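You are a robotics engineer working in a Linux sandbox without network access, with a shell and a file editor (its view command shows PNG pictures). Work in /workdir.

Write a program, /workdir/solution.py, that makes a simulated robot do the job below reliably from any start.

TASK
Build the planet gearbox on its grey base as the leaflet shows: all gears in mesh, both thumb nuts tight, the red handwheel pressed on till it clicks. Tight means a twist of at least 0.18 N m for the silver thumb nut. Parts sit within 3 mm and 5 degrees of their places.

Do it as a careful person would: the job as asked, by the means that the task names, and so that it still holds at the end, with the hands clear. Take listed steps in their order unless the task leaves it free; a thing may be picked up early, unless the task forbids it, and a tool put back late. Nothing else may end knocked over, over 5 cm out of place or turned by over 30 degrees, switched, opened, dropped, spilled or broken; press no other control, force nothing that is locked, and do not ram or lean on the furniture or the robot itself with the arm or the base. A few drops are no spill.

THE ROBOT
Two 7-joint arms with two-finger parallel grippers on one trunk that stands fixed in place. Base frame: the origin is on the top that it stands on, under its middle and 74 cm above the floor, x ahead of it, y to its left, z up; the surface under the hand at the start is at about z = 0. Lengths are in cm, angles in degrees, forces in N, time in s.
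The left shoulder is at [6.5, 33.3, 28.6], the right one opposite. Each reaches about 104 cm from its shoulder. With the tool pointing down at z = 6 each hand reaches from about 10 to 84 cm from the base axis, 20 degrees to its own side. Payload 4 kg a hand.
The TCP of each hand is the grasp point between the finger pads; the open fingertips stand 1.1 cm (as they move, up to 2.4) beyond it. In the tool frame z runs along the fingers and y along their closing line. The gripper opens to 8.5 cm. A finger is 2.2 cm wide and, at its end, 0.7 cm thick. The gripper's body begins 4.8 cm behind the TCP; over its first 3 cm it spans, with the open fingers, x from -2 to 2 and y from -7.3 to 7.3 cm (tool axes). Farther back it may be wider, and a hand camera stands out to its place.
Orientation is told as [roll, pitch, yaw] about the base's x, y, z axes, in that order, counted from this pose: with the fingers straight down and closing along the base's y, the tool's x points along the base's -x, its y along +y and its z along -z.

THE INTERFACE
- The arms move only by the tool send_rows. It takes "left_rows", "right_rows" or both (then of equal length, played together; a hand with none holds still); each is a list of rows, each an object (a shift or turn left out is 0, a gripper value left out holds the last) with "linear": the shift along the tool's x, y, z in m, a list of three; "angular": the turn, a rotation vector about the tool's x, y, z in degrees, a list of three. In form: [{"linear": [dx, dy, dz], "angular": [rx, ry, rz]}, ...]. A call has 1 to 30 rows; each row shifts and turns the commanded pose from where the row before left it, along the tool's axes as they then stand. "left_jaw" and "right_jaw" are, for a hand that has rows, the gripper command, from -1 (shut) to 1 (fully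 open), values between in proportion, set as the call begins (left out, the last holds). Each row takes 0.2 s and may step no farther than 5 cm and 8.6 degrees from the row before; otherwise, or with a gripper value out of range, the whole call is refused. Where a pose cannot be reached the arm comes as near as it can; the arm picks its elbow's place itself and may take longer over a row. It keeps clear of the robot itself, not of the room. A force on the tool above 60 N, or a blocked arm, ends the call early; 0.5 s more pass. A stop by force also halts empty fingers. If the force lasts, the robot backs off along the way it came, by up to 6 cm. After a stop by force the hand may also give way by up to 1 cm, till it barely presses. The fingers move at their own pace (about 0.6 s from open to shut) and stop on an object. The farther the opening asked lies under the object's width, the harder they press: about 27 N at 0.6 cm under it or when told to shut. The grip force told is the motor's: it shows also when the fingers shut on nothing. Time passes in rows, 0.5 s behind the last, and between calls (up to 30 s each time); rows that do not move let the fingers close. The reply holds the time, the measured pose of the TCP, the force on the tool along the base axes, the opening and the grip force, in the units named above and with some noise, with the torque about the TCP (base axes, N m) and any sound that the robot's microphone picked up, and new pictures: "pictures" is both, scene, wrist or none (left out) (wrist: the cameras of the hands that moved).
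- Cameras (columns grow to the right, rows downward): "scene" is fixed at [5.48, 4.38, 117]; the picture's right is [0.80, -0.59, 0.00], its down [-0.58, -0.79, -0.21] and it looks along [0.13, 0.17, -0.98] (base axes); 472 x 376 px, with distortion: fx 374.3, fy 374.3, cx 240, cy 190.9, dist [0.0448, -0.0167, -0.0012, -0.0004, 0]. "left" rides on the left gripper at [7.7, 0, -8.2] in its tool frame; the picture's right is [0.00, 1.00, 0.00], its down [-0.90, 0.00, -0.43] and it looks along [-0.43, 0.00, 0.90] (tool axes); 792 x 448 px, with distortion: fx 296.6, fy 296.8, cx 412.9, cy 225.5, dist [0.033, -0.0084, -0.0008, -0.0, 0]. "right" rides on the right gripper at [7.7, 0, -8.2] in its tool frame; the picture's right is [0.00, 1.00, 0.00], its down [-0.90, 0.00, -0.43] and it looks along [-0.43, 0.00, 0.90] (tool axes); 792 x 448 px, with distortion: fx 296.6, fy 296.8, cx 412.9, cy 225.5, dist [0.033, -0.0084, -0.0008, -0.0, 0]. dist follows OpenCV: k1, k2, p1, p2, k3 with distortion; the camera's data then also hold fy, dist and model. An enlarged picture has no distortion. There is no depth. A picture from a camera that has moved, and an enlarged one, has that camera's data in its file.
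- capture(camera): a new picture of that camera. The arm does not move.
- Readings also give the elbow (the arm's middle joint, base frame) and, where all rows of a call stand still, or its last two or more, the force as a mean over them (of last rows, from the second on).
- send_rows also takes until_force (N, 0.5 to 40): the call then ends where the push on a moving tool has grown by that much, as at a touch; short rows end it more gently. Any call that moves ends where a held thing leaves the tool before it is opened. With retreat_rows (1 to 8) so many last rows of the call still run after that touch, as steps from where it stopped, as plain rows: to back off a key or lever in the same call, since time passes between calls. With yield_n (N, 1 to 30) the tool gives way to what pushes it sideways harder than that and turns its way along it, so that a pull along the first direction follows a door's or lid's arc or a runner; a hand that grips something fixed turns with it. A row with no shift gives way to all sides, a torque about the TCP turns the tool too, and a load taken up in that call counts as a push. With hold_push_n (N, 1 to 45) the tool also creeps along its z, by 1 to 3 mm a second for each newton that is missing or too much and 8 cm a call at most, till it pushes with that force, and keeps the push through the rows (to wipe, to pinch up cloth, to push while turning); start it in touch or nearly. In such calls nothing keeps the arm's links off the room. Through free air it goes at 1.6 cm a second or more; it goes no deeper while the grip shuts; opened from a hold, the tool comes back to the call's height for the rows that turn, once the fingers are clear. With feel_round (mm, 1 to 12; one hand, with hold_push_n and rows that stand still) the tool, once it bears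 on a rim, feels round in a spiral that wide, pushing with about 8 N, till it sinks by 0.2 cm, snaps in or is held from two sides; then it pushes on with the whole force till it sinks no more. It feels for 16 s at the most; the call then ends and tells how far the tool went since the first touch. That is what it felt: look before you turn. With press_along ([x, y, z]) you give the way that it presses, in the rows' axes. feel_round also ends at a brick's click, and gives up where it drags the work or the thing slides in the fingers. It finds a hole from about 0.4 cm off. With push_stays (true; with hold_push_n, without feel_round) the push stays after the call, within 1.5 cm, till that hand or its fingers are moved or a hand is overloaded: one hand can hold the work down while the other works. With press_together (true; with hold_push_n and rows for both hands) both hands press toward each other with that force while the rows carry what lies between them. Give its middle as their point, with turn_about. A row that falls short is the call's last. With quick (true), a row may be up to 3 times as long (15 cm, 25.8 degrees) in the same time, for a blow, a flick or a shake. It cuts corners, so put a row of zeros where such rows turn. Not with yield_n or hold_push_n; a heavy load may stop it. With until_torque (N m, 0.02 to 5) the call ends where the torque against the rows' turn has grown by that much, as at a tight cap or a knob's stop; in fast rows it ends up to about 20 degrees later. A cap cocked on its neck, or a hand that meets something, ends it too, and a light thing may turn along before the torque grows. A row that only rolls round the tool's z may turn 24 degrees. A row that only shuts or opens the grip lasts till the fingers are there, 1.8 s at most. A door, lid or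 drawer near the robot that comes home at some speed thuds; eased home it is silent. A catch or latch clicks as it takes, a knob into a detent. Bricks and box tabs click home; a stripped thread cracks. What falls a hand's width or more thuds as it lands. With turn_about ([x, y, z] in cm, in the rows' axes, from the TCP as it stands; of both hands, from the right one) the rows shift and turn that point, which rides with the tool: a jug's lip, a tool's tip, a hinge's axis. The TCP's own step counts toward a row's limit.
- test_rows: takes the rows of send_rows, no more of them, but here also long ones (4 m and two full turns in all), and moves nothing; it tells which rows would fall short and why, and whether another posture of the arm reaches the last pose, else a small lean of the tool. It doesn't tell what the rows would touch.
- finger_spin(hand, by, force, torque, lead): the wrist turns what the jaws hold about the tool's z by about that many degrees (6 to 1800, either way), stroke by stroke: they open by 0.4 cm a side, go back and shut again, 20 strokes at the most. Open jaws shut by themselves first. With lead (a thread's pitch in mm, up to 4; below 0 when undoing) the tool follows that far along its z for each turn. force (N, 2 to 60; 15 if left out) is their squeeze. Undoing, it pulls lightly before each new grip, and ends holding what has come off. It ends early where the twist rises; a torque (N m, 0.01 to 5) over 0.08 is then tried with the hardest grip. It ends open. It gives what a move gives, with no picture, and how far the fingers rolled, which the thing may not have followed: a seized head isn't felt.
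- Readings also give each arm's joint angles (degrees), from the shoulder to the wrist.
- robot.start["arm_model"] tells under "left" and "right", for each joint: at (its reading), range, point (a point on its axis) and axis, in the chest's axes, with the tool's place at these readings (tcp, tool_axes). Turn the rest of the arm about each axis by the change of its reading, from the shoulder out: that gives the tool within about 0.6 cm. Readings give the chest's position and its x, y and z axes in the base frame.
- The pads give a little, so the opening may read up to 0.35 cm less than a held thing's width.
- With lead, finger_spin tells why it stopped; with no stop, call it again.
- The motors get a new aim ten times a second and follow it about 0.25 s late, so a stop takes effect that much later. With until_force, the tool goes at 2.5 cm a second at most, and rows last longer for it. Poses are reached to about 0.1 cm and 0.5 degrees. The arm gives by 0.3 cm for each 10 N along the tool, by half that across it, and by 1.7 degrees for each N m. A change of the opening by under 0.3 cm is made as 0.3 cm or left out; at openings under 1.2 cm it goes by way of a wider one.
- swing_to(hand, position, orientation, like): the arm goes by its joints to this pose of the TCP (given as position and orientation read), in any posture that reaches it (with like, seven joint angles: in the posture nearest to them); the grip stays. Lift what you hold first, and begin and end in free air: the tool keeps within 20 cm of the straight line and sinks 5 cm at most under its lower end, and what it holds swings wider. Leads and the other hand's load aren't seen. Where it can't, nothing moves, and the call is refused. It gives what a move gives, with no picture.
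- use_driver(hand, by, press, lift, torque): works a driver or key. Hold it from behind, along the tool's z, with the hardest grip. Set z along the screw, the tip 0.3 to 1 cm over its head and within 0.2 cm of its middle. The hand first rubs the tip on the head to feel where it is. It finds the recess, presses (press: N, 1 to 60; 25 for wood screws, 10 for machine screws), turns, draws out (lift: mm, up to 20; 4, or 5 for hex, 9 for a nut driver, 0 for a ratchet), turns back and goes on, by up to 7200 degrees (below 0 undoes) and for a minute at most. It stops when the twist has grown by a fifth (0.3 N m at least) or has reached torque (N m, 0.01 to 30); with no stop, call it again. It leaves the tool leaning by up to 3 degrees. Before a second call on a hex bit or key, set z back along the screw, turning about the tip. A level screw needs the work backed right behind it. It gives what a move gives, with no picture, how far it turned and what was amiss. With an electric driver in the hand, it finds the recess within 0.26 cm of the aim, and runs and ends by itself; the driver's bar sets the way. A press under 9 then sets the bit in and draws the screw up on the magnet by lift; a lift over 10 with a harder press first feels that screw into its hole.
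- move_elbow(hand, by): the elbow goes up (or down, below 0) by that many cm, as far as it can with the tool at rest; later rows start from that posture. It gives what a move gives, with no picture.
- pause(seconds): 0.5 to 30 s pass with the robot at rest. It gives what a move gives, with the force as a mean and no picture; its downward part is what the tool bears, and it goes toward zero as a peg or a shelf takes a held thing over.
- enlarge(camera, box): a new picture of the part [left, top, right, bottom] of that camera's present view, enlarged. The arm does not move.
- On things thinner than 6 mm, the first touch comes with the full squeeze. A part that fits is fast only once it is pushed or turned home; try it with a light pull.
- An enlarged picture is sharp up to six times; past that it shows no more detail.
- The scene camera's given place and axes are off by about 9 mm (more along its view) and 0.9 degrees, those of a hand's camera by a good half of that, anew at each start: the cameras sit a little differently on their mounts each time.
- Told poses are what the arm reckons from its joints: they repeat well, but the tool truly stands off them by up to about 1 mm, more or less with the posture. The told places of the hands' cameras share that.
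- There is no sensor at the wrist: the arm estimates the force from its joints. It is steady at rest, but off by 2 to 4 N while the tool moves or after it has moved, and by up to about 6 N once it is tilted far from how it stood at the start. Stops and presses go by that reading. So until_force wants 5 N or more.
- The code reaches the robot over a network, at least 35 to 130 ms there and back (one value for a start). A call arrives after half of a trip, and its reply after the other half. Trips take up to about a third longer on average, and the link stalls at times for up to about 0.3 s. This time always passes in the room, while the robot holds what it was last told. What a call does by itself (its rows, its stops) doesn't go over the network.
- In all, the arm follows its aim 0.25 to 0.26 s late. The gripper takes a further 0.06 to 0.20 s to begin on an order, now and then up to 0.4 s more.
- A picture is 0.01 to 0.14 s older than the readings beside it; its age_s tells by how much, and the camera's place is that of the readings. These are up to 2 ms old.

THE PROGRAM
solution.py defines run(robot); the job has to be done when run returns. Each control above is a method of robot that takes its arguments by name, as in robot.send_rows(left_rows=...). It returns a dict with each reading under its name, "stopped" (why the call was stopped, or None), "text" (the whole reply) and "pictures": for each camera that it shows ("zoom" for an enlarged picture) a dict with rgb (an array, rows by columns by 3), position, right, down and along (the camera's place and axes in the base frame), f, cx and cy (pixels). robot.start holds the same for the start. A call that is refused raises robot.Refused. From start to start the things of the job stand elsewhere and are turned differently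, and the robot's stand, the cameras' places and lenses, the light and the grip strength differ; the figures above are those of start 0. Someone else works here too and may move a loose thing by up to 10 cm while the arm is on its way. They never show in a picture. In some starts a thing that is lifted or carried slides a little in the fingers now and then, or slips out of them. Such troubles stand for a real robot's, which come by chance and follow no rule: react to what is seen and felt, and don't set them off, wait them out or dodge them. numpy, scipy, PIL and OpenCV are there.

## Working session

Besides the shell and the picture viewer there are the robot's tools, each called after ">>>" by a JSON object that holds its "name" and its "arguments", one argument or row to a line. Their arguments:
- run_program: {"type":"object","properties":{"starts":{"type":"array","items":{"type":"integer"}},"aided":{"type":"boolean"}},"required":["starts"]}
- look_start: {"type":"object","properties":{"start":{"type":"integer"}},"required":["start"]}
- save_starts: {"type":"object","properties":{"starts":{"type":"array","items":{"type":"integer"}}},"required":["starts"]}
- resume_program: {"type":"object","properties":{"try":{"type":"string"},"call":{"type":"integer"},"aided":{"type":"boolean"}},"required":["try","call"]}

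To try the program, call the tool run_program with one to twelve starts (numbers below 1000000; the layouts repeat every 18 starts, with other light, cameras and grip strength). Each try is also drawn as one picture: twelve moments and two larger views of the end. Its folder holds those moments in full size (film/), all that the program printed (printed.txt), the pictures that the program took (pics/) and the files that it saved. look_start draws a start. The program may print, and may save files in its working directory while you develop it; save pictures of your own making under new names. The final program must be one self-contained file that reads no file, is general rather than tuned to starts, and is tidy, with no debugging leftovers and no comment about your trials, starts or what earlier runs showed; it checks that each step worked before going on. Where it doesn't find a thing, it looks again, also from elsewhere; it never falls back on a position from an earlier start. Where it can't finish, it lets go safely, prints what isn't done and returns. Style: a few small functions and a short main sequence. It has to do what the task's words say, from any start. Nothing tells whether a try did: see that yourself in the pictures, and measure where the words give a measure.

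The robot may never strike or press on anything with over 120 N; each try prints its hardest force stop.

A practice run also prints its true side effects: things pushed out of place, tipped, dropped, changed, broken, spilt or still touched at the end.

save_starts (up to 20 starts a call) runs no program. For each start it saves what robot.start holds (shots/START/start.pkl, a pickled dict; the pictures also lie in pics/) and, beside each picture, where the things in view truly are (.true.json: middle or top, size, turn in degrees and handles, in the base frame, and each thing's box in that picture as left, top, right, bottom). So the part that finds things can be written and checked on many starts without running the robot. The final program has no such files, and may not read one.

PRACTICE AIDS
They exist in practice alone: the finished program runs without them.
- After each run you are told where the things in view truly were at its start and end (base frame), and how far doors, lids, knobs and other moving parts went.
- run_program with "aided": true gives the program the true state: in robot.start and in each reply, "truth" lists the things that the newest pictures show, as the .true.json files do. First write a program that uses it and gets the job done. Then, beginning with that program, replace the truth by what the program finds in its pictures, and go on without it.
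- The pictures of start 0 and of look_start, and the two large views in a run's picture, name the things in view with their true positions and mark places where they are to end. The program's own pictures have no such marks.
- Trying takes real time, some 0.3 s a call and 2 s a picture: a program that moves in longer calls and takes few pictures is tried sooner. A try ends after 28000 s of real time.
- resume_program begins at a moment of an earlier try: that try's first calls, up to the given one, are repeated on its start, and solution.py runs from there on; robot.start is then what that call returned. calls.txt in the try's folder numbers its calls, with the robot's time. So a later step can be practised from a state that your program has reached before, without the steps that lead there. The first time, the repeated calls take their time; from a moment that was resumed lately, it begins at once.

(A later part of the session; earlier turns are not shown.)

View /tmp/a.png

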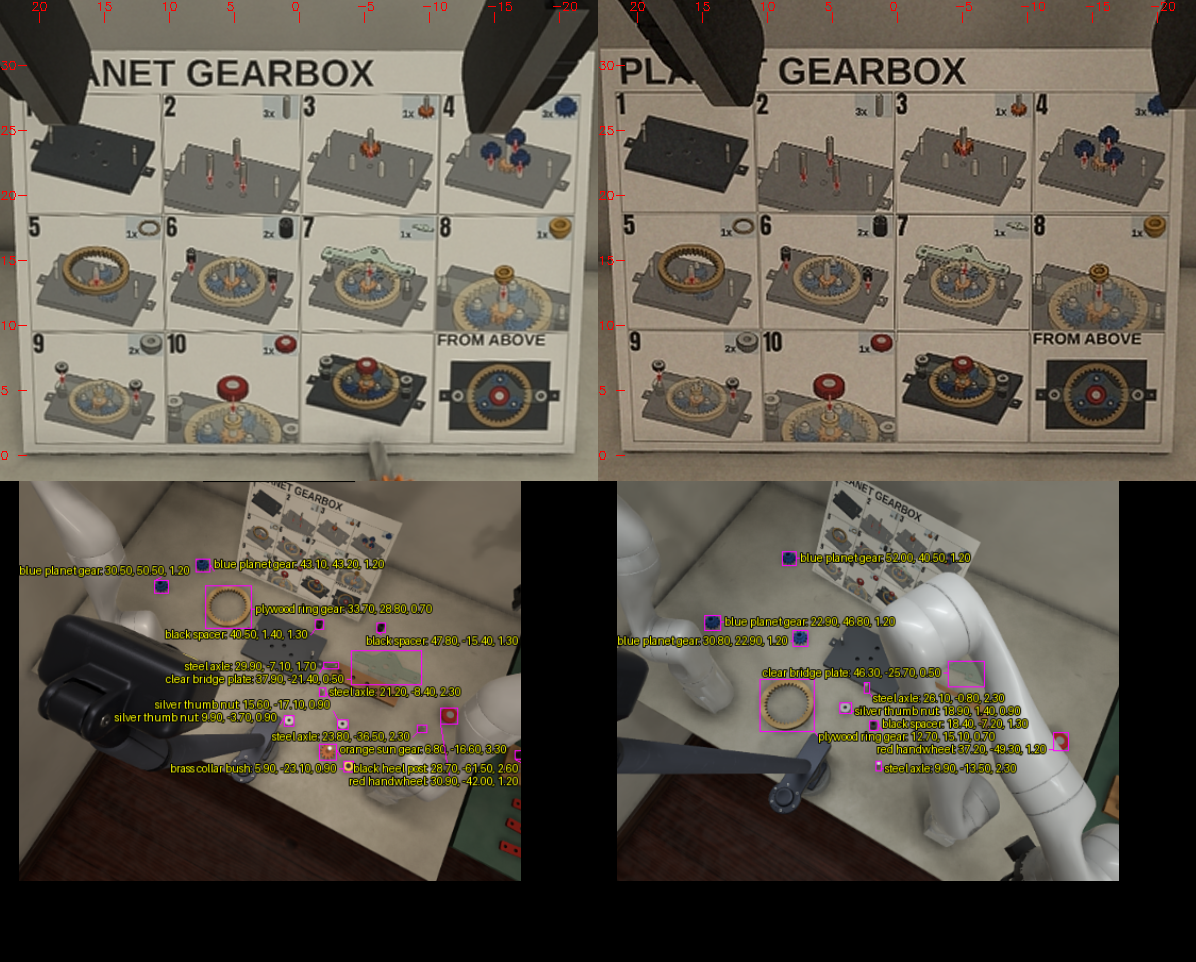

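```bash
cd /workdir && ls -la . src dev && wc -l src/*.py dev/*.py && cat mk.sh lg.sh && cat src/a_shapes.py
```

```text
.:
total 100
drwxr-xr-x  9 agent agent  4096 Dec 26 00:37 .
drwxr-xr-x 22 root  root   4096 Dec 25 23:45 ..
drwxr-xr-x  2 agent agent  4096 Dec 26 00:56 __pycache__
drwxr-xr-x  2 agent agent  4096 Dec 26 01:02 dev
-rwxr-xr-x  1 agent agent   222 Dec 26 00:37 lg.sh
-rwxr-xr-x  1 agent agent   187 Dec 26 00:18 mk.sh
drwxr-xr-x  2 agent agent  4096 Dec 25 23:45 pics
drwxr-xr-x 23 agent agent  4096 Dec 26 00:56 runs
drwxr-xr-x 20 agent agent  4096 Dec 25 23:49 shots
-rw-r--r--  1 agent agent 49266 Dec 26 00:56 solution.py
drwxr-xr-x  2 agent agent  4096 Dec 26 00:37 src
drwxr-xr-x  3 agent agent  4096 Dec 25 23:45 start0
-rw-r--r--  1 agent agent   871 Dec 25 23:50 sum.py

dev:
total 96
drwxr-xr-x 2 agent agent 4096 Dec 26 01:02 .
drwxr-xr-x 9 agent agent 4096 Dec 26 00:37 ..
-rw-r--r-- 1 agent agent 1998 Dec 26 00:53 dbg.py
-rw-r--r-- 1 agent agent 2205 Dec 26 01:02 dv.py
-rw-r--r-- 1 agent agent 4186 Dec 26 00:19 e1.py
-rw-r--r-- 1 agent agent  789 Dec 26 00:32 e2.py
-rw-r--r-- 1 agent agent 1796 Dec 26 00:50 e3.py
-rw-r--r-- 1 agent agent 2713 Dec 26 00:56 e4.py
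-rw-r--r-- 1 agent agent 3391 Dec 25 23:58 lib0.py
-rw-r--r-- 1 agent agent  665 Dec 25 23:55 mont.py
-rw-r--r-- 1 agent agent 1604 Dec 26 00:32 state.py
-rw-r--r-- 1 agent agent  560 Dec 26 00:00 t1.py
-rw-r--r-- 1 agent agent 1309 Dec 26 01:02 t10.py
-rw-r--r-- 1 agent agent 1413 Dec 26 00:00 t2.py
-rw-r--r-- 1 agent agent 2025 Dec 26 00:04 t3.py
-rw-r--r-- 1 agent agent  988 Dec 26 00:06 t4.py
-rw-r--r-- 1 agent agent  353 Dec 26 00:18 t5.py
-rw-r--r-- 1 agent agent 1440 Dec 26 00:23 t6.py
-rw-r--r-- 1 agent agent 1615 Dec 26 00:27 t7.py
-rw-r--r-- 1 agent agent  830 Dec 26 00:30 t8.py
-rw-r--r-- 1 agent agent 1419 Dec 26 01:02 t9.py
-rw-r--r-- 1 agent agent 3780 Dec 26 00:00 vis0.py
-rw-r--r-- 1 agent agent  288 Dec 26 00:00 x1.npy

src:
total 64
drwxr-xr-x 2 agent agent 4096 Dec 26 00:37 .
drwxr-xr-x 9 agent agent 4096 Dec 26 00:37 ..
-rw-r--r-- 1 agent agent 8414 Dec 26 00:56 a_shapes.py
-rw-r--r-- 1 agent agent 7901 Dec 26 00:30 b_vision.py
-rw-r--r-- 1 agent agent 7057 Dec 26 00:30 c_arm.py
-rw-r--r-- 1 agent agent 6016 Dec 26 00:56 d_bench.py
-rw-r--r-- 1 agent agent 3476 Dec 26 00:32 e_base.py
-rw-r--r-- 1 agent agent 3312 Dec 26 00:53 f_parts.py
-rw-r--r-- 1 agent agent 4608 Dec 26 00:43 g_grip.py
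-rw-r--r-- 1 agent agent 2167 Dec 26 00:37 h_fit.py
  189 src/a_shapes.py
  146 src/b_vision.py
  144 src/c_arm.py
  138 src/d_bench.py
   63 src/e_base.py
   71 src/f_parts.py
   91 src/g_grip.py
   53 src/h_fit.py
   33 dev/dbg.py
   33 dev/dv.py
   79 dev/e1.py
   20 dev/e2.py
   47 dev/e3.py
   52 dev/e4.py
   63 dev/lib0.py
   13 dev/mont.py
   30 dev/state.py
   11 dev/t1.py
   21 dev/t10.py
   22 dev/t2.py
   23 dev/t3.py
   15 dev/t4.py
    5 dev/t5.py
   23 dev/t6.py
   23 dev/t7.py
   15 dev/t8.py
   17 dev/t9.py
   67 dev/vis0.py
 1507 total
#!/bin/bash
# builds solution.py: the sources, then any development files given
cd /workdir; cat src/[a-z]_*.py "$@" > solution.py; python3 -m py_compile solution.py && wc -l solution.py
#!/bin/bash
# the last run's log without swings and looks
d=${1:-$(ls -d /workdir/runs/* | tail -1)}
grep -v -e swing0 -e '  look' $d/log.txt | sed 's/ j \[[^]]*\]//; s/  */ /g; s/stopped in row/STOP/' | cut -c1-${W:-170}
"""Builds the planet gearbox on its grey base, in the order of the leaflet.

Lengths are in cm and angles in degrees; a pose is a 4 x 4 matrix. Things are found by
laying the edges of their shapes over enlarged pictures of the hand cameras.
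"""
from dataclasses import dataclass
from itertools import islice, product

import cv2
import numpy as np
from numpy.linalg import inv, norm
from scipy.optimize import least_squares
from scipy.spatial.transform import Rotation


class Trouble(Exception):
    """A step did not work out."""


# ---------------------------------------------------------------- poses

def frame(at=(0, 0, 0), turn=(0, 0, 0)):
    pose = np.eye(4)
    pose[:3, :3] = Rotation.from_rotvec(np.asarray(turn, float), degrees=True).as_matrix()
    pose[:3, 3] = at
    return pose


def spin(angle):
    return frame(turn=(0, 0, angle))


def up(height):
    return frame((0, 0, height))


def apply(pose, points):
    return np.asarray(points, float) @ pose[:3, :3].T + pose[:3, 3]


def turn_of(pose):
    return Rotation.from_matrix(pose[:3, :3]).as_rotvec(degrees=True)


def bearing(vector):
    return np.degrees(np.arctan2(vector[1], vector[0]))


def lean_of(pose):
    return np.degrees(np.arccos(np.clip(pose[2, 2], -1, 1)))


def wrap(angle, period=360):
    return (angle + period / 2) % period - period / 2


def polar(radius, angle):
    return np.stack([radius * np.cos(np.radians(angle)), radius * np.sin(np.radians(angle))], -1)


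def unit(vectors):
    return vectors / (norm(vectors, axis=-1, keepdims=True) + 1e-12)


def grid(reach, step, axes=((1, 0, 0), (0, 1, 0))):
    ticks = np.arange(-round(reach / step), round(reach / step) + 1) * step
    return np.array(list(product(ticks, repeat=len(axes)))) @ np.array(axes, float)


# ---------------------------------------------------------------- shapes

def circle(radius, centre=(0, 0)):
    return polar(radius, np.arange(0, 360, 7.5)) + centre


def box(x0, x1, y0, y1):
    return np.array([(x0, y0), (x1, y0), (x1, y1), (x0, y1)], float)


def toothed(count, flank):
    """The outline of a gear; flank holds (radius, half width) from a tooth's root to its tip."""
    radius, half = np.array(flank).T
    side = np.degrees(np.arcsin(half / radius))
    angles = np.r_[-side, side[::-1]] + np.arange(count)[:, None] * 360 / count
    return polar(np.r_[radius, radius[::-1]], angles).reshape(-1, 2)


def along_outline(outline, step):
    """Evenly spaced points of a closed outline, and its direction at each."""
    sides = np.roll(outline, -1, 0) - outline
    ends = np.cumsum(norm(sides, axis=1))
    way = np.arange(step / 2, ends[-1], step)
    k = np.searchsorted(ends, way)
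    return outline[k] + sides[k] - unit(sides[k]) * (ends[k] - way)[:, None], unit(sides[k])


def at_height(points, z):
    return np.c_[points, np.full(len(points), z)]


class Solid:
    """A stack of prisms, each given as (its top, outline, outlines of holes or islands...)."""

    def __init__(self, bottom, *layers, step=0.14):
        self.levels = np.array([bottom] + [layer[0] for layer in layers], float)
        self.outlines = [layer[1:] for layer in layers]
        self.step = step
        self.radius = max(norm(o, axis=1).max() for group in self.outlines for o in group)
        self.middle = np.array([0, 0, (self.levels[0] + self.levels[-1]) / 2])
        self.size = np.hypot(self.radius, self.middle[2] - bottom)
        self.cell = self.radius / 250
        self.filled = np.zeros((len(layers) + 2, 512, 512), np.uint8)
        for mask, group in zip(self.filled[1:], self.outlines):
            cv2.fillPoly(mask, [np.int32(np.round(16 * (o / self.cell + 256))) for o in group], 1, shift=4)
        self.core = np.array([cv2.erode(mask, np.ones((3, 3))) for mask in self.filled])
        self.rims, self.rim_ways = map(np.vstack, zip(*self.open_rims()))
        self.skin = np.vstack(list(self.face_points(max(0.4, 2.5 * step))))

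    def prisms(self):
        return [(z0, z1, o) for z0, z1, group in zip(self.levels, self.levels[1:], self.outlines) for o in group]

    def holds(self, points, masks):
        column, row = np.moveaxis(np.clip(points[..., :2] / self.cell + 256.5, 0, 511).astype(int), -1, 0)
        return masks[np.searchsorted(self.levels, points[..., 2]), row, column] > 0

    def face_points(self, step):
        for z0, z1, outline in self.prisms():
            for z in np.linspace(z0, z1, int((z1 - z0) / step) + 2):
                yield at_height(along_outline(outline, step)[0], z)
        for z in self.levels[1:]:
            points = grid(self.radius, step) + (0, 0, z)
            yield points[self.holds(points - (0, 0, 0.01), self.filled) & ~self.holds(points + (0, 0, 0.01), self.filled)]

    def open_rims(self):
        for z0, z1, outline in self.prisms():
            points, ways = along_outline(outline, self.step)
            across = ways[:, ::-1] * [1, -1] * max(0.03, 1.6 * self.cell)
            if self.holds(at_height(points - across, (z0 + z1) / 2), self.filled).mean() < 0.5:
                across = -across
            for z, beyond in ((z0, z0 - 0.01), (z1, z1 + 0.01)):
                bare = ~self.holds(at_height(points - across, beyond), self.filled)
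                yield at_height(points, z)[bare], at_height(ways, 0)[bare]

    def edges(self, eye):
        """Points and directions of the rims, and of the upright edges that bound it as seen from eye."""
        points = [self.rims]
        for z0, z1, outline in self.prisms():
            sides, sight = np.roll(outline, -1, 0) - outline, eye[:2] - outline
            facing = sides[:, 0] * sight[:, 1] > sides[:, 1] * sight[:, 0]
            corners = outline[facing != np.roll(facing, 1)]
            step = self.step * norm(eye) / max(norm(eye[:2]), 0.1)
            points += [at_height(corners, z) for z in np.arange(z0 + step, z1 - step / 2, step)]
        points = np.vstack(points)
        return points, np.vstack([self.rim_ways, np.tile([0, 0, 1], (len(points) - len(self.rims), 1))])

    def hides(self, points, eye):
        rays = unit(eye - points)
        near = np.maximum(0, ((self.middle - points) * rays).sum(1) - self.size)
        depths = np.minimum(near[:, None] + np.geomspace(0.12, 2 * self.size, 36), norm(eye - points, axis=1)[:, None])
        return self.holds(points[:, None] + rays[:, None] * depths[..., None], self.core).any(1)


GEAR = toothed(12, [(1.42, 0.185), (1.70, 0.215), (1.88, 0.175), (2.05, 0.09)])
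RING_TEETH = toothed(36, [(5.20, 0.305), (5.72, 0.135)])
AXLE_SEATS = polar(3.6, np.array([0, 120, 240]))
STUD_SEATS = np.array([(0, -8.8), (0, 8.8)])
HALF_PLATE = np.array([(-3, 4.1), (-2.9, 4.32), (-2.7, 4.4), (-1.75, 4.42), (-1.6, 4.6), (-1.6, 9.3), (-1.5, 9.7),
                       (-1.2, 10), (-0.8, 10.1), (0.8, 10.1), (1.2, 10), (1.5, 9.7), (1.6, 9.3), (1.6, 4.5),
                       (1.7, 4.2), (4.6, 1.6), (4.75, 1.35), (4.8, 1.05)])
PLATE_OUTLINE = np.vstack([HALF_PLATE, HALF_PLATE[::-1] * [1, -1]])
BASE = Solid(-1.6, (-1, box(-7.5, 7.5, -10.5, 10.5)),
             (0, box(-7.5, 7.5, -10.5, 10.5), circle(0.6), *[circle(0.6, c) for c in AXLE_SEATS]),
             (4.55, *[circle(0.39, c) for c in STUD_SEATS]), (4.7, *[circle(0.3, c) for c in STUD_SEATS]), step=0.3)
BASE_HEIGHT = 1.6
POST = Solid(0, (50, circle(5.5)), step=0.8)
FIXTURES = dict(base=BASE, post=POST, holder=Solid(0, (1.6, box(-2.5, 2.5, -10, 10)), step=0.3),
                leaflet=Solid(-21, (21, np.array([(-9.65, 0), (9.65, 0), (8.9, 26.5)])), step=0.6))
SHAPES = dict(
    axle=Solid(0, (0.2, circle(0.45)), (4.4, circle(0.6)), (4.6, circle(0.45)), step=0.1),
    sun=Solid(0, (0.2, circle(0.45)), (1, circle(0.6)), (2.2, GEAR), (6.3, circle(0.6)), (6.5, circle(0.45))),
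    planet=Solid(0, (1.2, GEAR, circle(0.64)), (2.4, circle(1.04), circle(0.64))),
    ring=Solid(0, (1.4, circle(6.9), RING_TEETH), step=0.2),
    spacer=Solid(0, (2.5, circle(1), circle(0.46)), step=0.1),
    plate=Solid(0, (0.9, PLATE_OUTLINE, circle(0.92), *[circle(0.64, c) for c in AXLE_SEATS],
                    *[circle(0.45, c) for c in STUD_SEATS]), step=0.25),
    bush=Solid(0, (0.9, circle(0.88), circle(0.63)), (1.7, circle(1.3), circle(0.63)), step=0.1),
    nut=Solid(0, (0.6, circle(0.9), circle(0.43)), (1.7, circle(1.38), circle(0.43)), step=0.1),
    wheel=Solid(0, (1, circle(1.05), circle(0.62)), (2.15, circle(2.17)), (2.38, circle(1.95)), (2.4, circle(1))),
)
```

```bash
cd /workdir && cat src/b_vision.py src/c_arm.py
```

```text
# ---------------------------------------------------------------- pictures

class View:
    """An enlarged picture, the pose of its camera, and the things that may hide others in it."""

    def __init__(self, picture, mount_error, screens=()):
        self.rgb, self.focus = picture["rgb"], picture["f"]
        self.centre = np.array([picture["cx"], picture["cy"]])
        self.told = camera_pose(picture)
        self.pose = self.told @ mount_error
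        self.screens = list(screens)
        self.limit = np.array(self.rgb.shape[1::-1]) - 1
        logs = np.log(cv2.GaussianBlur(self.rgb.astype(np.float32), (0, 0), 0.9) + 20)
        self.tones = np.dstack([logs.mean(2), 1.5 * (logs[..., 0] - logs[..., 1]), logs[..., 2] - logs[..., 1]])
        self.maps = {}

    def pixels(self, points, camera=None):
        seen = apply(inv(self.pose if camera is None else camera), points)
        return self.centre + self.focus * seen[..., :2] / np.maximum(seen[..., 2:], 0.1)

    def ground(self, pixel, height=0.0):
        ray = self.pose[:3, :3] @ np.r_[(pixel - self.centre) / self.focus, 1]
        return self.pose[:3, 3] + ray * (height - self.pose[2, 3]) / min(ray[2], -0.01)

    def scale(self, point):
        """Pixels to a cm at a point."""
        return self.focus / max(apply(inv(self.pose), point)[2], 0.1)

    def shows(self, points, margin=4):
        pixels = self.pixels(points)
        shown = ((pixels > margin) & (pixels < self.limit - margin)).all(1)
        for solid, pose in self.screens:
            back = inv(pose)
            shown[shown] = ~solid.hides(apply(back, points[shown]), apply(back, self.pose[:3, 3]))
        return shown

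    def edges_of(self, solid, pose):
        """The solid's edge points that are in sight (own frame), their pixels, and their normals in the picture."""
        eye = apply(inv(pose), self.pose[:3, 3])
        points, ways = solid.edges(eye)
        shown = ~solid.hides(points, eye)
        shown[shown] = self.shows(apply(pose, points[shown]))
        points, ways = points[shown], ways[shown]
        pixels = self.pixels(apply(pose, points))
        return points, pixels, unit(self.pixels(apply(pose, points + 0.01 * ways)) - pixels)[:, ::-1] * [1, -1]

    def nearest_edges(self, pixels, normals, reach):
        """How far along each normal the picture has an edge, and how clear that is (0 to 1)."""
        steps = np.arange(-reach - 2, reach + 3)
        profile = 0
        for aside in (-1.5, 0, 1.5):
            at = np.float32((pixels + aside * normals[:, ::-1] * [1, -1])[:, None] + steps[:, None] * normals[:, None])
            profile += cv2.remap(self.tones, at[..., 0], at[..., 1], cv2.INTER_CUBIC, None, cv2.BORDER_REPLICATE) / 3
        slope = norm(profile[:, 2:] - profile[:, :-2], axis=2) / 2
        before, here, after = slope[:, :-2], slope[:, 1:-1], slope[:, 2:]
        merit = ((here >= before) & (here >= after)) * np.sqrt(here) * np.exp(-0.5 * (steps[2:-2] / reach) ** 2)
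        best = np.arange(len(pixels)), merit.argmax(1)
        fine = (before - after)[best] / np.minimum(2 * (before - 2 * here + after)[best], -1e-6)
        clear = np.clip((here[best] - 0.005) / 0.012, 0, 1) * (merit[best] > 0)
        return steps[2:-2][best[1]] + np.clip(fine, -0.5, 0.5), clear

    def edge_maps(self, spread):
        """For eight directions: how clearly an edge runs across that direction within spread pixels."""
        if spread not in self.maps:
            dx, dy = (cv2.Sobel(self.tones, -1, *order, scale=1 / 8) for order in ((1, 0), (0, 1)))
            cos2, sin2 = (cv2.GaussianBlur(a.sum(2), (0, 0), 1.2) for a in (dx * dx - dy * dy, 2 * dx * dy))
            power = np.hypot(cos2, sin2) + 1e-12
            clear = np.clip((np.sqrt(power) - 0.004) / 0.012, 0, 1)
            disc = cv2.getStructuringElement(cv2.MORPH_ELLIPSE, (2 * spread + 1,) * 2)
            maps = [clear * np.maximum((c * cos2 + s * sin2) / power, 0) ** 2 for c, s in polar(1, np.arange(8) * 45)]
            self.maps[spread] = np.array([cv2.blur(cv2.dilate(np.float32(m), disc), (spread + 1 | 1,) * 2) for m in maps])
        return self.maps[spread]

    def agreement(self, solid, pose, shifts, tolerance):
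        """The share of the solid's edges that the picture bears out, for each shift of the pose."""
        _, pixels, normals = self.edges_of(solid, pose)
        if len(pixels) < 12:
            return np.zeros(len(shifts))
        some = np.unique(np.linspace(0, len(pixels) - 1, 160).astype(int))
        middle = apply(pose, solid.middle)
        maps = self.edge_maps(int(np.ceil(tolerance * self.scale(middle) / 2) * 2))
        moved = pixels[some] + (self.pixels(middle + shifts) - self.pixels(middle))[:, None]
        column, row = np.clip(moved + 0.5, 0, self.limit).astype(int).T
        return maps[np.round(bearing(normals[some].T) / 22.5).astype(int)[:, None] % 8, row, column].mean(0)


def camera_pose(picture):
    axes = Rotation.from_matrix(np.c_[picture["right"], picture["down"], picture["along"]])
    return frame(picture["position"], axes.as_rotvec(degrees=True))


def likely_poses(views, solid, poses, shifts, tolerance, count):
    """The few poses, each at its best shift, that agree most with the pictures."""
    found = []
    for pose in poses:
        scores = sum(view.agreement(solid, pose, shifts, tolerance) for view in views)
        found.append((scores.max(), frame(shifts[scores.argmax()]) @ pose))
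    return [pose for _, pose in sorted(found, key=lambda pair: -pair[0])[:count]]


def fit_edges(views, solid, model, leeway, reaches):
    """Fits the numbers of model(numbers) -> (pose, camera mount error or None); leeway is how far each may stray.

    Returns them with the share of the solid's edges that the pictures bear out.
    """
    numbers, stiffness, share = np.zeros(len(leeway)), np.diag(1 / np.square(leeway)), 0.0

    def misfit(values):
        pose, error = model(values)
        return np.concatenate([((view.pixels(apply(pose, points), None if error is None else view.told @ error)
                                 - goals) * normals).sum(1) / slack for view, points, goals, normals, slack, _ in matches])

    for reach in reaches:
        pose, error = model(numbers)
        matches = []
        for view in views:
            view.pose = view.pose if error is None else view.told @ error
            points, pixels, normals = view.edges_of(solid, pose)
            if len(points) < 12:
                return numbers, 0.0
            span = max(3, round(reach * view.scale(apply(pose, solid.middle))))
            offsets, clear = view.nearest_edges(pixels, normals, span)
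            matches.append((view, points, pixels + offsets[:, None] * normals, normals, max(1, span / 4), clear))
        clear, miss = np.concatenate([match[-1] for match in matches]), misfit(numbers)
        slopes = np.array([(misfit(numbers + nudge) - miss) / 1e-3 for nudge in 1e-3 * np.eye(len(numbers))]).T
        change = np.zeros(len(numbers))
        for power in (1, 1, 1, 2, 2, 2):
            weighted = slopes.T * clear / (1 + (miss + slopes @ change) ** 2) ** power
            change = -np.linalg.solve(weighted @ slopes + stiffness, weighted @ miss + stiffness @ numbers)
        numbers = numbers + change
        share = np.mean(clear * (abs(miss + slopes @ change) < 1.5))
    return numbers, share


def refine(views, solid, pose, leeway, axes=np.eye(4), reaches=(0.25, 0.15, 0.1, 0.06, 0.04)):
    """The pose that fits best, and its score. leeway: shifts along and turns about the axes, then its own spin."""
    pivot = axes.copy()
    pivot[:3, 3] = apply(pose, solid.middle)

    def model(numbers):
        return pivot @ frame(numbers[:3], numbers[3:6]) @ inv(pivot) @ pose @ spin(numbers[6]), None

    numbers, score = fit_edges(views, solid, model, np.maximum(leeway, 1e-4), reaches)
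    return model(numbers)[0], score


# ---------------------------------------------------------------- the arms

DOWN = frame(turn=(180, 0, 0))
OPEN = 8.5


def tool_pose(at, heading, tilt=0):
    """Fingers down, the camera on the side of heading; tilt swings the fingers away from that side."""
    return frame(at) @ spin(heading) @ pitch(tilt) @ DOWN


def pitch(angle):
    return frame(turn=(0, angle, 0))


def fingertip(gap):
    """How far the fingertips stand beyond the TCP."""
    return np.sqrt(5.75 ** 2 - (gap / 2 - 0.55) ** 2) - 3.3


def hand_boxes(gap):
    """The room that the hand takes, as (low corner, high corner) in the tool frame; y stands for both sides."""
    tip, pad = fingertip(gap), gap / 2
    return np.array([[(-1.1, pad, tip - 1.2), (1.1, pad + 0.8, tip)], [(-1.2, pad, tip - 3.8), (1.2, pad + 1.5, tip - 1.2)],
                     [(-2, pad, -4.8), (2, pad + 3.5, tip - 3.8)], [(-2.3, 0, -7.8), (2.3, 7.6, -4.5)],
                     [(-6.3, 0, -38), (6.3, 7.6, -7.8)], [(2, 0, -14), (11.3, 4.2, -6)]])


def fingers_solid(gap):
    tip, pad = fingertip(gap), max(gap / 2, 0.05)
    return Solid(-8, *[(z, box(-x, x, pad, pad + y), box(-x, x, -pad - y, -pad))
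                       for z, x, y in ((tip - 3.8, 2, 5), (tip - 1.2, 1.15, 1.5), (tip + 0.05, 1.15, 0.9))], step=2)


def between(start, goal, share):
    pose = start @ frame(turn=turn_of(inv(start) @ goal) * share)
    pose[:3, 3] += (goal - start)[:3, 3] * share
    return pose


class Hand:
    def __init__(self, robot, name, readings):
        self.robot, self.name, self.readings = robot, name, readings
        model = robot.start["arm_model"][name]
        joints = np.array(model["point"] + [model["tcp"]]) + robot.start["chest position"]
        self.shoulder = np.r_[joints[0, :2], joints[1, 2]]
        self.links = norm(joints[[3, 5, 7]] - joints[[1, 3, 5]], axis=1)
        self.side = np.sign(model["axis"][0][2])
        self.lens = robot.start["pictures"][name]
        self.mount = inv(self.pose) @ camera_pose(self.lens)
        self.mount_error = np.eye(4)
        self.base = None
        self.load = None

    def read(self, what):
        return np.array(self.readings[f"{self.name}_{what}"], float)

    @property
    def pose(self):
        turn = Rotation.from_euler("xyz", self.read("orientation"), degrees=True).as_rotvec(degrees=True)
        return frame(self.read("position"), turn) @ DOWN @ spin(180)

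    @property
    def gap(self):
        return float(self.read("finger_gap"))

    def call(self, control, **arguments):
        reply = getattr(self.robot, control)(**arguments)
        self.readings.update(reply)
        return reply

    def posture(self, tool):
        """The arm's angles for a tool pose with the elbow straight up: swivel, stoop, bend, twist, nod and roll."""
        upper, fore, last = self.links
        wrist = apply(tool, (0, 0, -last)) - self.shoulder
        bend = np.degrees(np.arccos(np.clip((wrist @ wrist - upper ** 2 - fore ** 2) / (2 * upper * fore), -1, 1)))
        stoop = bearing((wrist[2], norm(wrist[:2]))) - bearing(polar(fore, bend) + (upper, 0))
        rest = inv(spin(bearing(wrist)) @ pitch(stoop + bend)) @ tool
        return np.array([bearing(wrist), stoop, bend, bearing(rest[:2, 2]), lean_of(rest), bearing(rest[2, :2] * [1, -1])])

    def slack(self, tool):
        """By how many degrees the arm stays within its ranges at a tool pose."""
        angles = self.posture(tool)
        return min(*(angles - (-130, -40, 18, -120, 12, -162)), *((130, 90, 141, 120, 112, 162) - angles))

    def joints_at(self, tool):
        """Where the elbow and the wrist are at a tool pose."""
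        swivel, stoop = self.posture(tool)[:2]
        elbow = self.shoulder + apply(spin(swivel) @ pitch(stoop), (0, 0, self.links[0]))
        return np.array([elbow, apply(tool, (0, 0, -self.links[2]))])

    def arc(self, start, goal, step):
        """Poses at most step cm apart that lead round the shoulder from start to goal."""
        ends = [pose[:3, 3] - self.shoulder for pose in (start, goal)]
        ends = np.array([[norm(end[:2]), bearing(end), end[2], *self.posture(pose)] for end, pose in zip(ends, (start, goal))])
        length = norm((ends[1] - ends[0])[:3] * (1, np.radians(ends[:, 0].max()), 1))
        count = int(max(length, 0.1 * abs(ends[1] - ends[0])[3:].max()) / step) + 1
        return [frame(self.shoulder + np.r_[polar(out, angle), z]) @ spin(swivel) @ pitch(stoop + bend) @ spin(twist)
                @ pitch(nod) @ spin(roll + 180)
                for out, angle, z, swivel, stoop, bend, twist, nod, roll in np.linspace(*ends, count + 1)[1:]]

    def send(self, rows, **options):
        if "gap" in options:
            options[f"{self.name}_jaw"] = float(np.clip(2 * options.pop("gap") / OPEN - 1, -1, 1))
        return self.call("send_rows", **{f"{self.name}_rows": rows}, **options)

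    def follow(self, poses, **options):
        """Goes through the poses, a row to each."""
        steps = [inv(a) @ b for a, b in zip([self.pose] + poses, poses)]
        rows = [dict(linear=(step[:3, 3] / 100).tolist(), angular=turn_of(step).tolist()) for step in steps]
        for first in range(0, len(rows), 28):
            reply = self.send(rows[first:first + 28] + [{}] * 2, **options)
            if reply["stopped"]:
                break
        return reply

    def move(self, goal, step=1.5, **options):
        """Goes straight to a pose nearby, at most step cm to a row."""
        start = self.pose
        count = int(max(norm((goal - start)[:3, 3]) / step, norm(turn_of(inv(start) @ goal)) / 6)) + 1
        return self.follow([between(start, goal, (k + 1) / count) for k in range(count)], **options)

    def swing(self, goal):
        """Goes to a pose by the joints, and ends with the elbow straight up."""
        swivel, stoop, bend, twist, nod, roll = self.posture(goal)
        like = [self.side * swivel, stoop, 0, bend, -self.side * twist, nod, -self.side * roll]
        turn = Rotation.from_matrix((goal @ spin(180) @ DOWN)[:3, :3]).as_euler("xyz", degrees=True)
        return self.call("swing_to", hand=self.name, position=goal[:3, 3].tolist(), orientation=turn.tolist(),
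                         like=np.array(like).tolist())

    def set_gap(self, gap):
        return self.send([{}] * 4, gap=gap)

    def look(self, point, size, screens=()):
        """An enlarged picture that shows about size cm round a point."""
        self.call("pause", seconds=0.5)
        seen = apply(inv(self.pose @ self.mount @ self.mount_error), point)
        limit = np.array(self.lens["rgb"].shape[1::-1])
        half = np.clip(size / 2 * self.lens["f"] / seen[2], limit[1] / 12, limit[1] / 2.2) * limit / limit[1]
        centre = np.clip(self.lens["f"] * seen[:2] / seen[2] + (self.lens["cx"], self.lens["cy"]), half, limit - half)
        reply = self.call("enlarge", camera=self.name, box=np.r_[centre - half, centre + half].astype(int).tolist())
        return View(reply["pictures"]["zoom"], self.mount_error, [(fingers_solid(self.gap), self.pose), *screens])
```

```bash
cd /workdir && cat src/d_bench.py src/e_base.py src/f_parts.py
```

```text
# ---------------------------------------------------------------- the bench, and ways across it

BENCH = np.array([40, 60])
PARK_HEIGHT = 48


@dataclass(eq=False)
class Thing:
    kind: str
    pose: np.ndarray
    fitted: bool = False

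    @property
    def solid(self):
        return {**SHAPES, **FIXTURES}[self.kind]

    @property
    def middle(self):
        return apply(self.pose, self.solid.middle)

    @property
    def skin(self):
        return apply(self.pose, self.solid.skin)


class Bench:
    """What is known of the bench: the base stands in its middle, and walls rise at its far and left edges."""

    def __init__(self, hands, base):
        self.hands, self.base = hands, base
        posts = [(*hand.shoulder[:2], 0) for hand in hands] + [(-1, 0, 0)]
        self.things = [Thing("base", base), *[Thing("post", frame(at)) for at in posts]]

    def loose(self, kind):
        return [thing for thing in self.things if thing.kind == kind and not thing.fitted]

    def fitted(self, kind):
        return [thing for thing in self.things if thing.kind == kind and thing.fitted]

    def screens(self, point, but=(), reach=12):
        return [(thing.solid, thing.pose) for thing in self.things
                if thing not in but and norm((thing.middle - point)[:2]) < thing.solid.size + reach]

    def obstacles(self, hand, but=()):
        waiting = [apply(other.pose @ up(-48), POST.skin * (1.6, 1.6, 1)) for other in self.hands
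                   if other is not hand and parked(other)]
        return np.vstack(waiting + [thing.skin for thing in self.things if thing not in but])

    def from_walls(self, points):
        return (BENCH - apply(inv(self.base), points)[:, :2]).min()

    def clearance(self, hand, tool, gap, obstacles, load=None):
        """How far the arm at a tool pose keeps from the room; load holds the points of a part in the tool frame."""
        boxes = hand_boxes(gap)
        if load is not None:
            boxes = np.r_[boxes, [[load.min(0) * (1, 0, 1), np.where((0, 1, 0), abs(load).max(0), load.max(0))]]]
        corners = np.array([corner for low, high in boxes for corner in product(*zip(low, high))])
        corners = apply(tool, np.vstack([corners, corners * (1, -1, 1)]))
        points = apply(inv(tool), obstacles)
        points = points[(abs(points - (0, 0, -14)) < (16, 16, 26)).all(1)]
        points[:, 1] = abs(points[:, 1])
        outside = np.maximum(boxes[:, :1] - points, points - boxes[:, 1:])
        distances = norm(np.maximum(outside, 0), axis=2) + np.minimum(outside.max(2), 0)
        elbow_room = 4 * (self.from_walls(hand.joints_at(tool)) - 7)
        return min(distances.min(initial=3), self.from_walls(corners), 10 * corners[:, 2].min(), elbow_room)

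    def allows(self, hand, tool, gap, obstacles, margin, load=None):
        return hand.slack(tool) > 0 and self.clearance(hand, tool, gap, obstacles, load) > margin


def raised(pose, height):
    return up(max(0, height - pose[2, 3])) @ pose


def route(bench, hand, goal):
    """The corners of a free way to goal: up, across, perhaps by a point well within reach, and down."""
    start, obstacles, gap = hand.pose, bench.obstacles(hand), hand.gap
    load = None if hand.load is None else hand.load.skin

    def free(corners, margin, load):
        return all(hand.slack(pose) > -3 and bench.clearance(hand, pose, gap, obstacles, load) > margin
                   for leg in zip(corners, corners[1:]) for pose in hand.arc(*leg, 1.5))

    level = max(start[2, 3], goal[2, 3])
    detours = [[]] + [[tool_pose((*hand.shoulder[:2] + polar(38, angle), level), angle)]
                      for angle in np.linspace(hand.posture(start)[0], hand.posture(goal)[0], 3)[[1, 0, 2]]]
    for margin, detour, height in product((1.5, 0.6), detours, (0, 8, 10, 12, 14, 16, 19, 24, 31, 38)):
        across = [raised(pose, height) for pose in (start, *detour, goal)]
        if free(across[:1] + across, margin, load) and free([start, across[0]], -0.5, None) and free([across[-1], goal], 0, None):
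            return [start, *across, goal]
    log('NOROUTE', hand.name, start[:3, 3], hand.posture(start), goal[:3, 3], hand.posture(goal))
    return None


def go(hand, corners):
    """Follows a route: straight by rows where it rises or sinks a little, else by the joints."""
    for start, goal in zip(corners, corners[1:]):
        upright, rise = np.allclose(start[:2], goal[:2]), abs(goal[2, 3] - start[2, 3])
        for pose in [] if upright and rise < 0.01 else hand.arc(start, goal, 10 if upright else 18):
            reply = hand.move(pose) if upright and rise < 10 else hand.swing(pose)
            if reply["stopped"] or norm(hand.read("wrist_force")) > 15:
                raise Trouble(f"the {hand.name} hand was stopped on its way")


def visit(bench, hand, poses):
    """Brings a hand to the first of the poses that it has a way to, with the other hand parked; False if there is none."""
    for pose in islice(poses, 8):
        if route(bench, hand, pose):
            for other in bench.hands:
                if other is not hand and not parked(other):
                    park(bench, other)
            corners = route(bench, hand, pose)
            if corners:
                go(hand, corners)
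                return True
    return False


def travel(bench, hand, goal):
    if not visit(bench, hand, [goal]):
        raise Trouble(f"the {hand.name} hand has no free way")


def parked(hand):
    return hand.pose[2, 3] > PARK_HEIGHT - 2


def park(bench, hand):
    """Lifts a hand high, as far out to its own side as the wall lets it."""
    obstacles = bench.obstacles(hand)
    for angle in np.sign(hand.shoulder[1]) * np.arange(60, -30, -6):
        goal = tool_pose((*hand.shoulder[:2] + polar(42, angle), PARK_HEIGHT), angle)
        corners = bench.allows(hand, goal, OPEN, obstacles, 2.5) and route(bench, hand, goal)
        if corners:
            return go(hand, corners)
    raise Trouble(f"the {hand.name} hand has no place to wait")


# ---------------------------------------------------------------- the base, and the cameras' true places

def base_in(view):
    """The pose of the base in a wide view, or None: it is the dark patch that its edges fit."""
    grey = cv2.medianBlur(view.rgb[..., 1], 15)
    depth = cv2.distanceTransform(np.pad(np.uint8(grey < 0.68 * np.percentile(grey, 75)), 1), cv2.DIST_L2, 5)[1:-1, 1:-1]
    for _ in range(4):
        _, radius, _, pixel = cv2.minMaxLoc(depth)
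        cv2.circle(depth, pixel, int(2 * radius) + 1, 0, -1)
        guesses = [frame(view.ground(pixel, BASE_HEIGHT)) @ spin(angle) for angle in range(0, 360, 3)]
        pose, score = max((refine([view], BASE, guess, (2, 2, 2, 1, 1, 0, 5), reaches=(0.6, 0.4, 0.3, 0.2, 0.1))
                           for guess in likely_poses([view], BASE, guesses, grid(5, 0.3), 0.25, 6)), key=lambda fit: fit[1])
        if score > 0.6:
            return frame(view.ground(view.pixels(pose[:3, 3]), BASE_HEIGHT)) @ spin(bearing(pose[:, 0]))
    return None


def find_base(hands):
    """Raises both hands in front of the robot and looks down for the base."""
    for hand in hands:
        hand.move(raised(hand.pose, 38), step=3)
    for hand in sorted(hands, key=lambda hand: -abs(hand.pose[1, 3])):
        hand.swing(tool_pose((36, 0.75 * hand.shoulder[1], 38), 0))
    for size, across, hand in product((42, 60), (0, 15, -15), hands):
        base = base_in(hand.look((30, hand.pose[1, 3] / 2 + across, 0), size))
        if base is not None:
            return base
    raise Trouble("the base is not to be seen")


def calibrate(bench, hand):
    """Looks at the base from all round, to learn where this hand's camera sits and where this hand has the base."""
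    centre, views, seen = bench.base[:3, 3], [], []
    obstacles = bench.obstacles(hand)
    for turn, tilt, aside, back in ((-130, 0, 0, 15), (-65, 20, 2, 13), (0, 0, -3, 14), (65, -20, 3, 13), (130, 0, 0, 12), (40, 0, 0, 10)):
        poses = [tool_pose(centre, bearing(centre - hand.shoulder) + turn, tilt * share) @ frame((0, aside, -back))
                 for share in (1, -1, 0)]
        for pose in [pose for pose in poses if bench.allows(hand, pose, OPEN, obstacles, 2)][:1]:
            travel(bench, hand, pose)
            view = hand.look(centre, 17)
            guess = likely_poses([view], BASE, [bench.base @ up(z) for z in range(-2, 3)], grid(3, 0.2), 0.2, 1)[0]
            base, score = refine([view], BASE, guess, (2, 2, 2, 2, 2, 0, 3), reaches=(0.6, 0.4, 0.3, 0.2, 0.1))
            if score > 0.5:
                views.append(view)
                seen.append(view.pixels(apply(base, BASE.rims[::20])))
    if len(views) < 4:
        raise Trouble(f"the {hand.name} camera does not make out the base")

    def model(numbers):
        return bench.base @ frame(numbers[:3], numbers[3:6]), frame(numbers[6:9], numbers[9:])

    def misfit(numbers):
        base, error = model(numbers)
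        pixels = [view.pixels(apply(base, BASE.rims[::20]), view.told @ error) for view in views]
        return np.r_[np.ravel(np.subtract(pixels, seen)) / 3, numbers / leeway]

    leeway = np.array([3, 3, 0.01, 0.03, 0.03, 3, 0.8, 0.8, 1.5, 0.8, 0.8, 0.8])
    rough = least_squares(misfit, np.zeros(12), loss="soft_l1").x
    fine, _ = fit_edges(views, BASE, lambda numbers: model(rough + numbers), leeway, (0.15, 0.1, 0.05, 0.05))
    hand.base, hand.mount_error = model(rough + fine)
    bench.base = bench.things[0].pose = hand.base


# ---------------------------------------------------------------- the parts

@dataclass
class Kind:
    count: int
    period: float      # the turn after which it looks the same again; 0 if it is round
    tips: tuple        # where the fingertips' middle is when it is gripped
    width: float       # its width there
    level: float       # the height of its seat over the base
    entry: float       # how high over its seat it first meets the gearbox


KINDS = dict(
    axle=Kind(3, 0, (0, 0, 2.2), 1.2, -1.2, 1.2),
    sun=Kind(1, 30, (0, 0, 3.6), 1.2, -1.0, 1.0),
    planet=Kind(3, 30, (0, 0, 1.35), 2.08, 0.0, 3.6),
    ring=Kind(1, 10, (6.05, 0, 0.25), 1.7, 0.0, 1.2),
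    spacer=Kind(2, 0, (0, 0, 0.9), 2.0, 0.0, 4.7),
    plate=Kind(1, 360, (0.9, 0, 0.15), 7.8, 2.5, 3.0),
    bush=Kind(1, 0, (0, 0, 1.0), 2.6, 2.5, 3.0),
    nut=Kind(2, 0, (0, 0, 0.6), 2.76, 3.4, 1.3),
    wheel=Kind(1, 0, (0, 0, 1.1), 4.34, 4.2, 1.3),
)


def spins(kind):
    """Turns of a part that are worth telling apart in a picture."""
    period = KINDS[kind].period
    return np.arange(0, period, 25 / SHAPES[kind].radius / (1 if period == 360 else 2)) if period else [0]


def viewpoints(bench, hand, point, back):
    """Tool poses from which the camera sees a point, the handiest first."""
    obstacles, now = bench.obstacles(hand), hand.posture(hand.pose)[5]
    tall = [(thing.solid, thing.pose) for thing in bench.things if thing.kind in ("post", "leaflet")]
    poses = [(abs(tilt) * 20 + more * 60, tool_pose(point, heading, tilt) @ up(-back - more))
             for heading, tilt, more in product(range(0, 360, 20), (0, 20, -20, 35, -35), (0, 4))]
    for _, pose in sorted(poses, key=lambda pair: pair[0] + abs(hand.posture(pair[1])[5] - now)):
        eye = (pose @ hand.mount)[:3, 3]
        if bench.allows(hand, pose, OPEN, obstacles, 1.5) and not any(
                solid.hides(apply(inv(at), [point]), apply(inv(at), eye))[0] for solid, at in tall):
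            yield pose


def look_at(bench, hand, part):
    return hand.look(part.middle, 2 * part.solid.size + 3, bench.screens(part.middle, but=[part]))


def upright_in(views, part, reach):
    """The best fit of a part that stands about where it is thought to."""
    guesses = [frame(part.pose[:3, 3]) @ spin(angle) for angle in spins(part.kind)]
    leeway = (0.5, 0.5, 0.15, 0.5, 0.5, 0, 5 * bool(KINDS[part.kind].period))
    return max((refine(views, part.solid, guess, leeway) for guess in
                likely_poses(views, part.solid, guesses, grid(reach, 0.08), 0.1, 3)), key=lambda fit: fit[1])


def measure(bench, hand, part, hover):
    """Looks at a part from the side and then from the hover pose, and corrects its pose."""
    side = next((pose for pose in viewpoints(bench, hand, part.middle, 6 + part.solid.size)
                 if 60 < abs(hand.posture(pose)[5] - hand.posture(hover)[5]) < 130), None)
    views = []
    for pose in [hover] if side is None else [side, hover]:
        travel(bench, hand, pose)
        views.append(look_at(bench, hand, part))
    pose, score = upright_in(views, part, 1.6)
    log('MEASURE', part.kind, pose[:3, 3], turn_of(pose), round(score, 2), 'moved', (pose - part.pose)[:3, 3])
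    if score < 0.35:
        raise Trouble(f"a {part.kind} is not where it was")
    part.pose = pose
```

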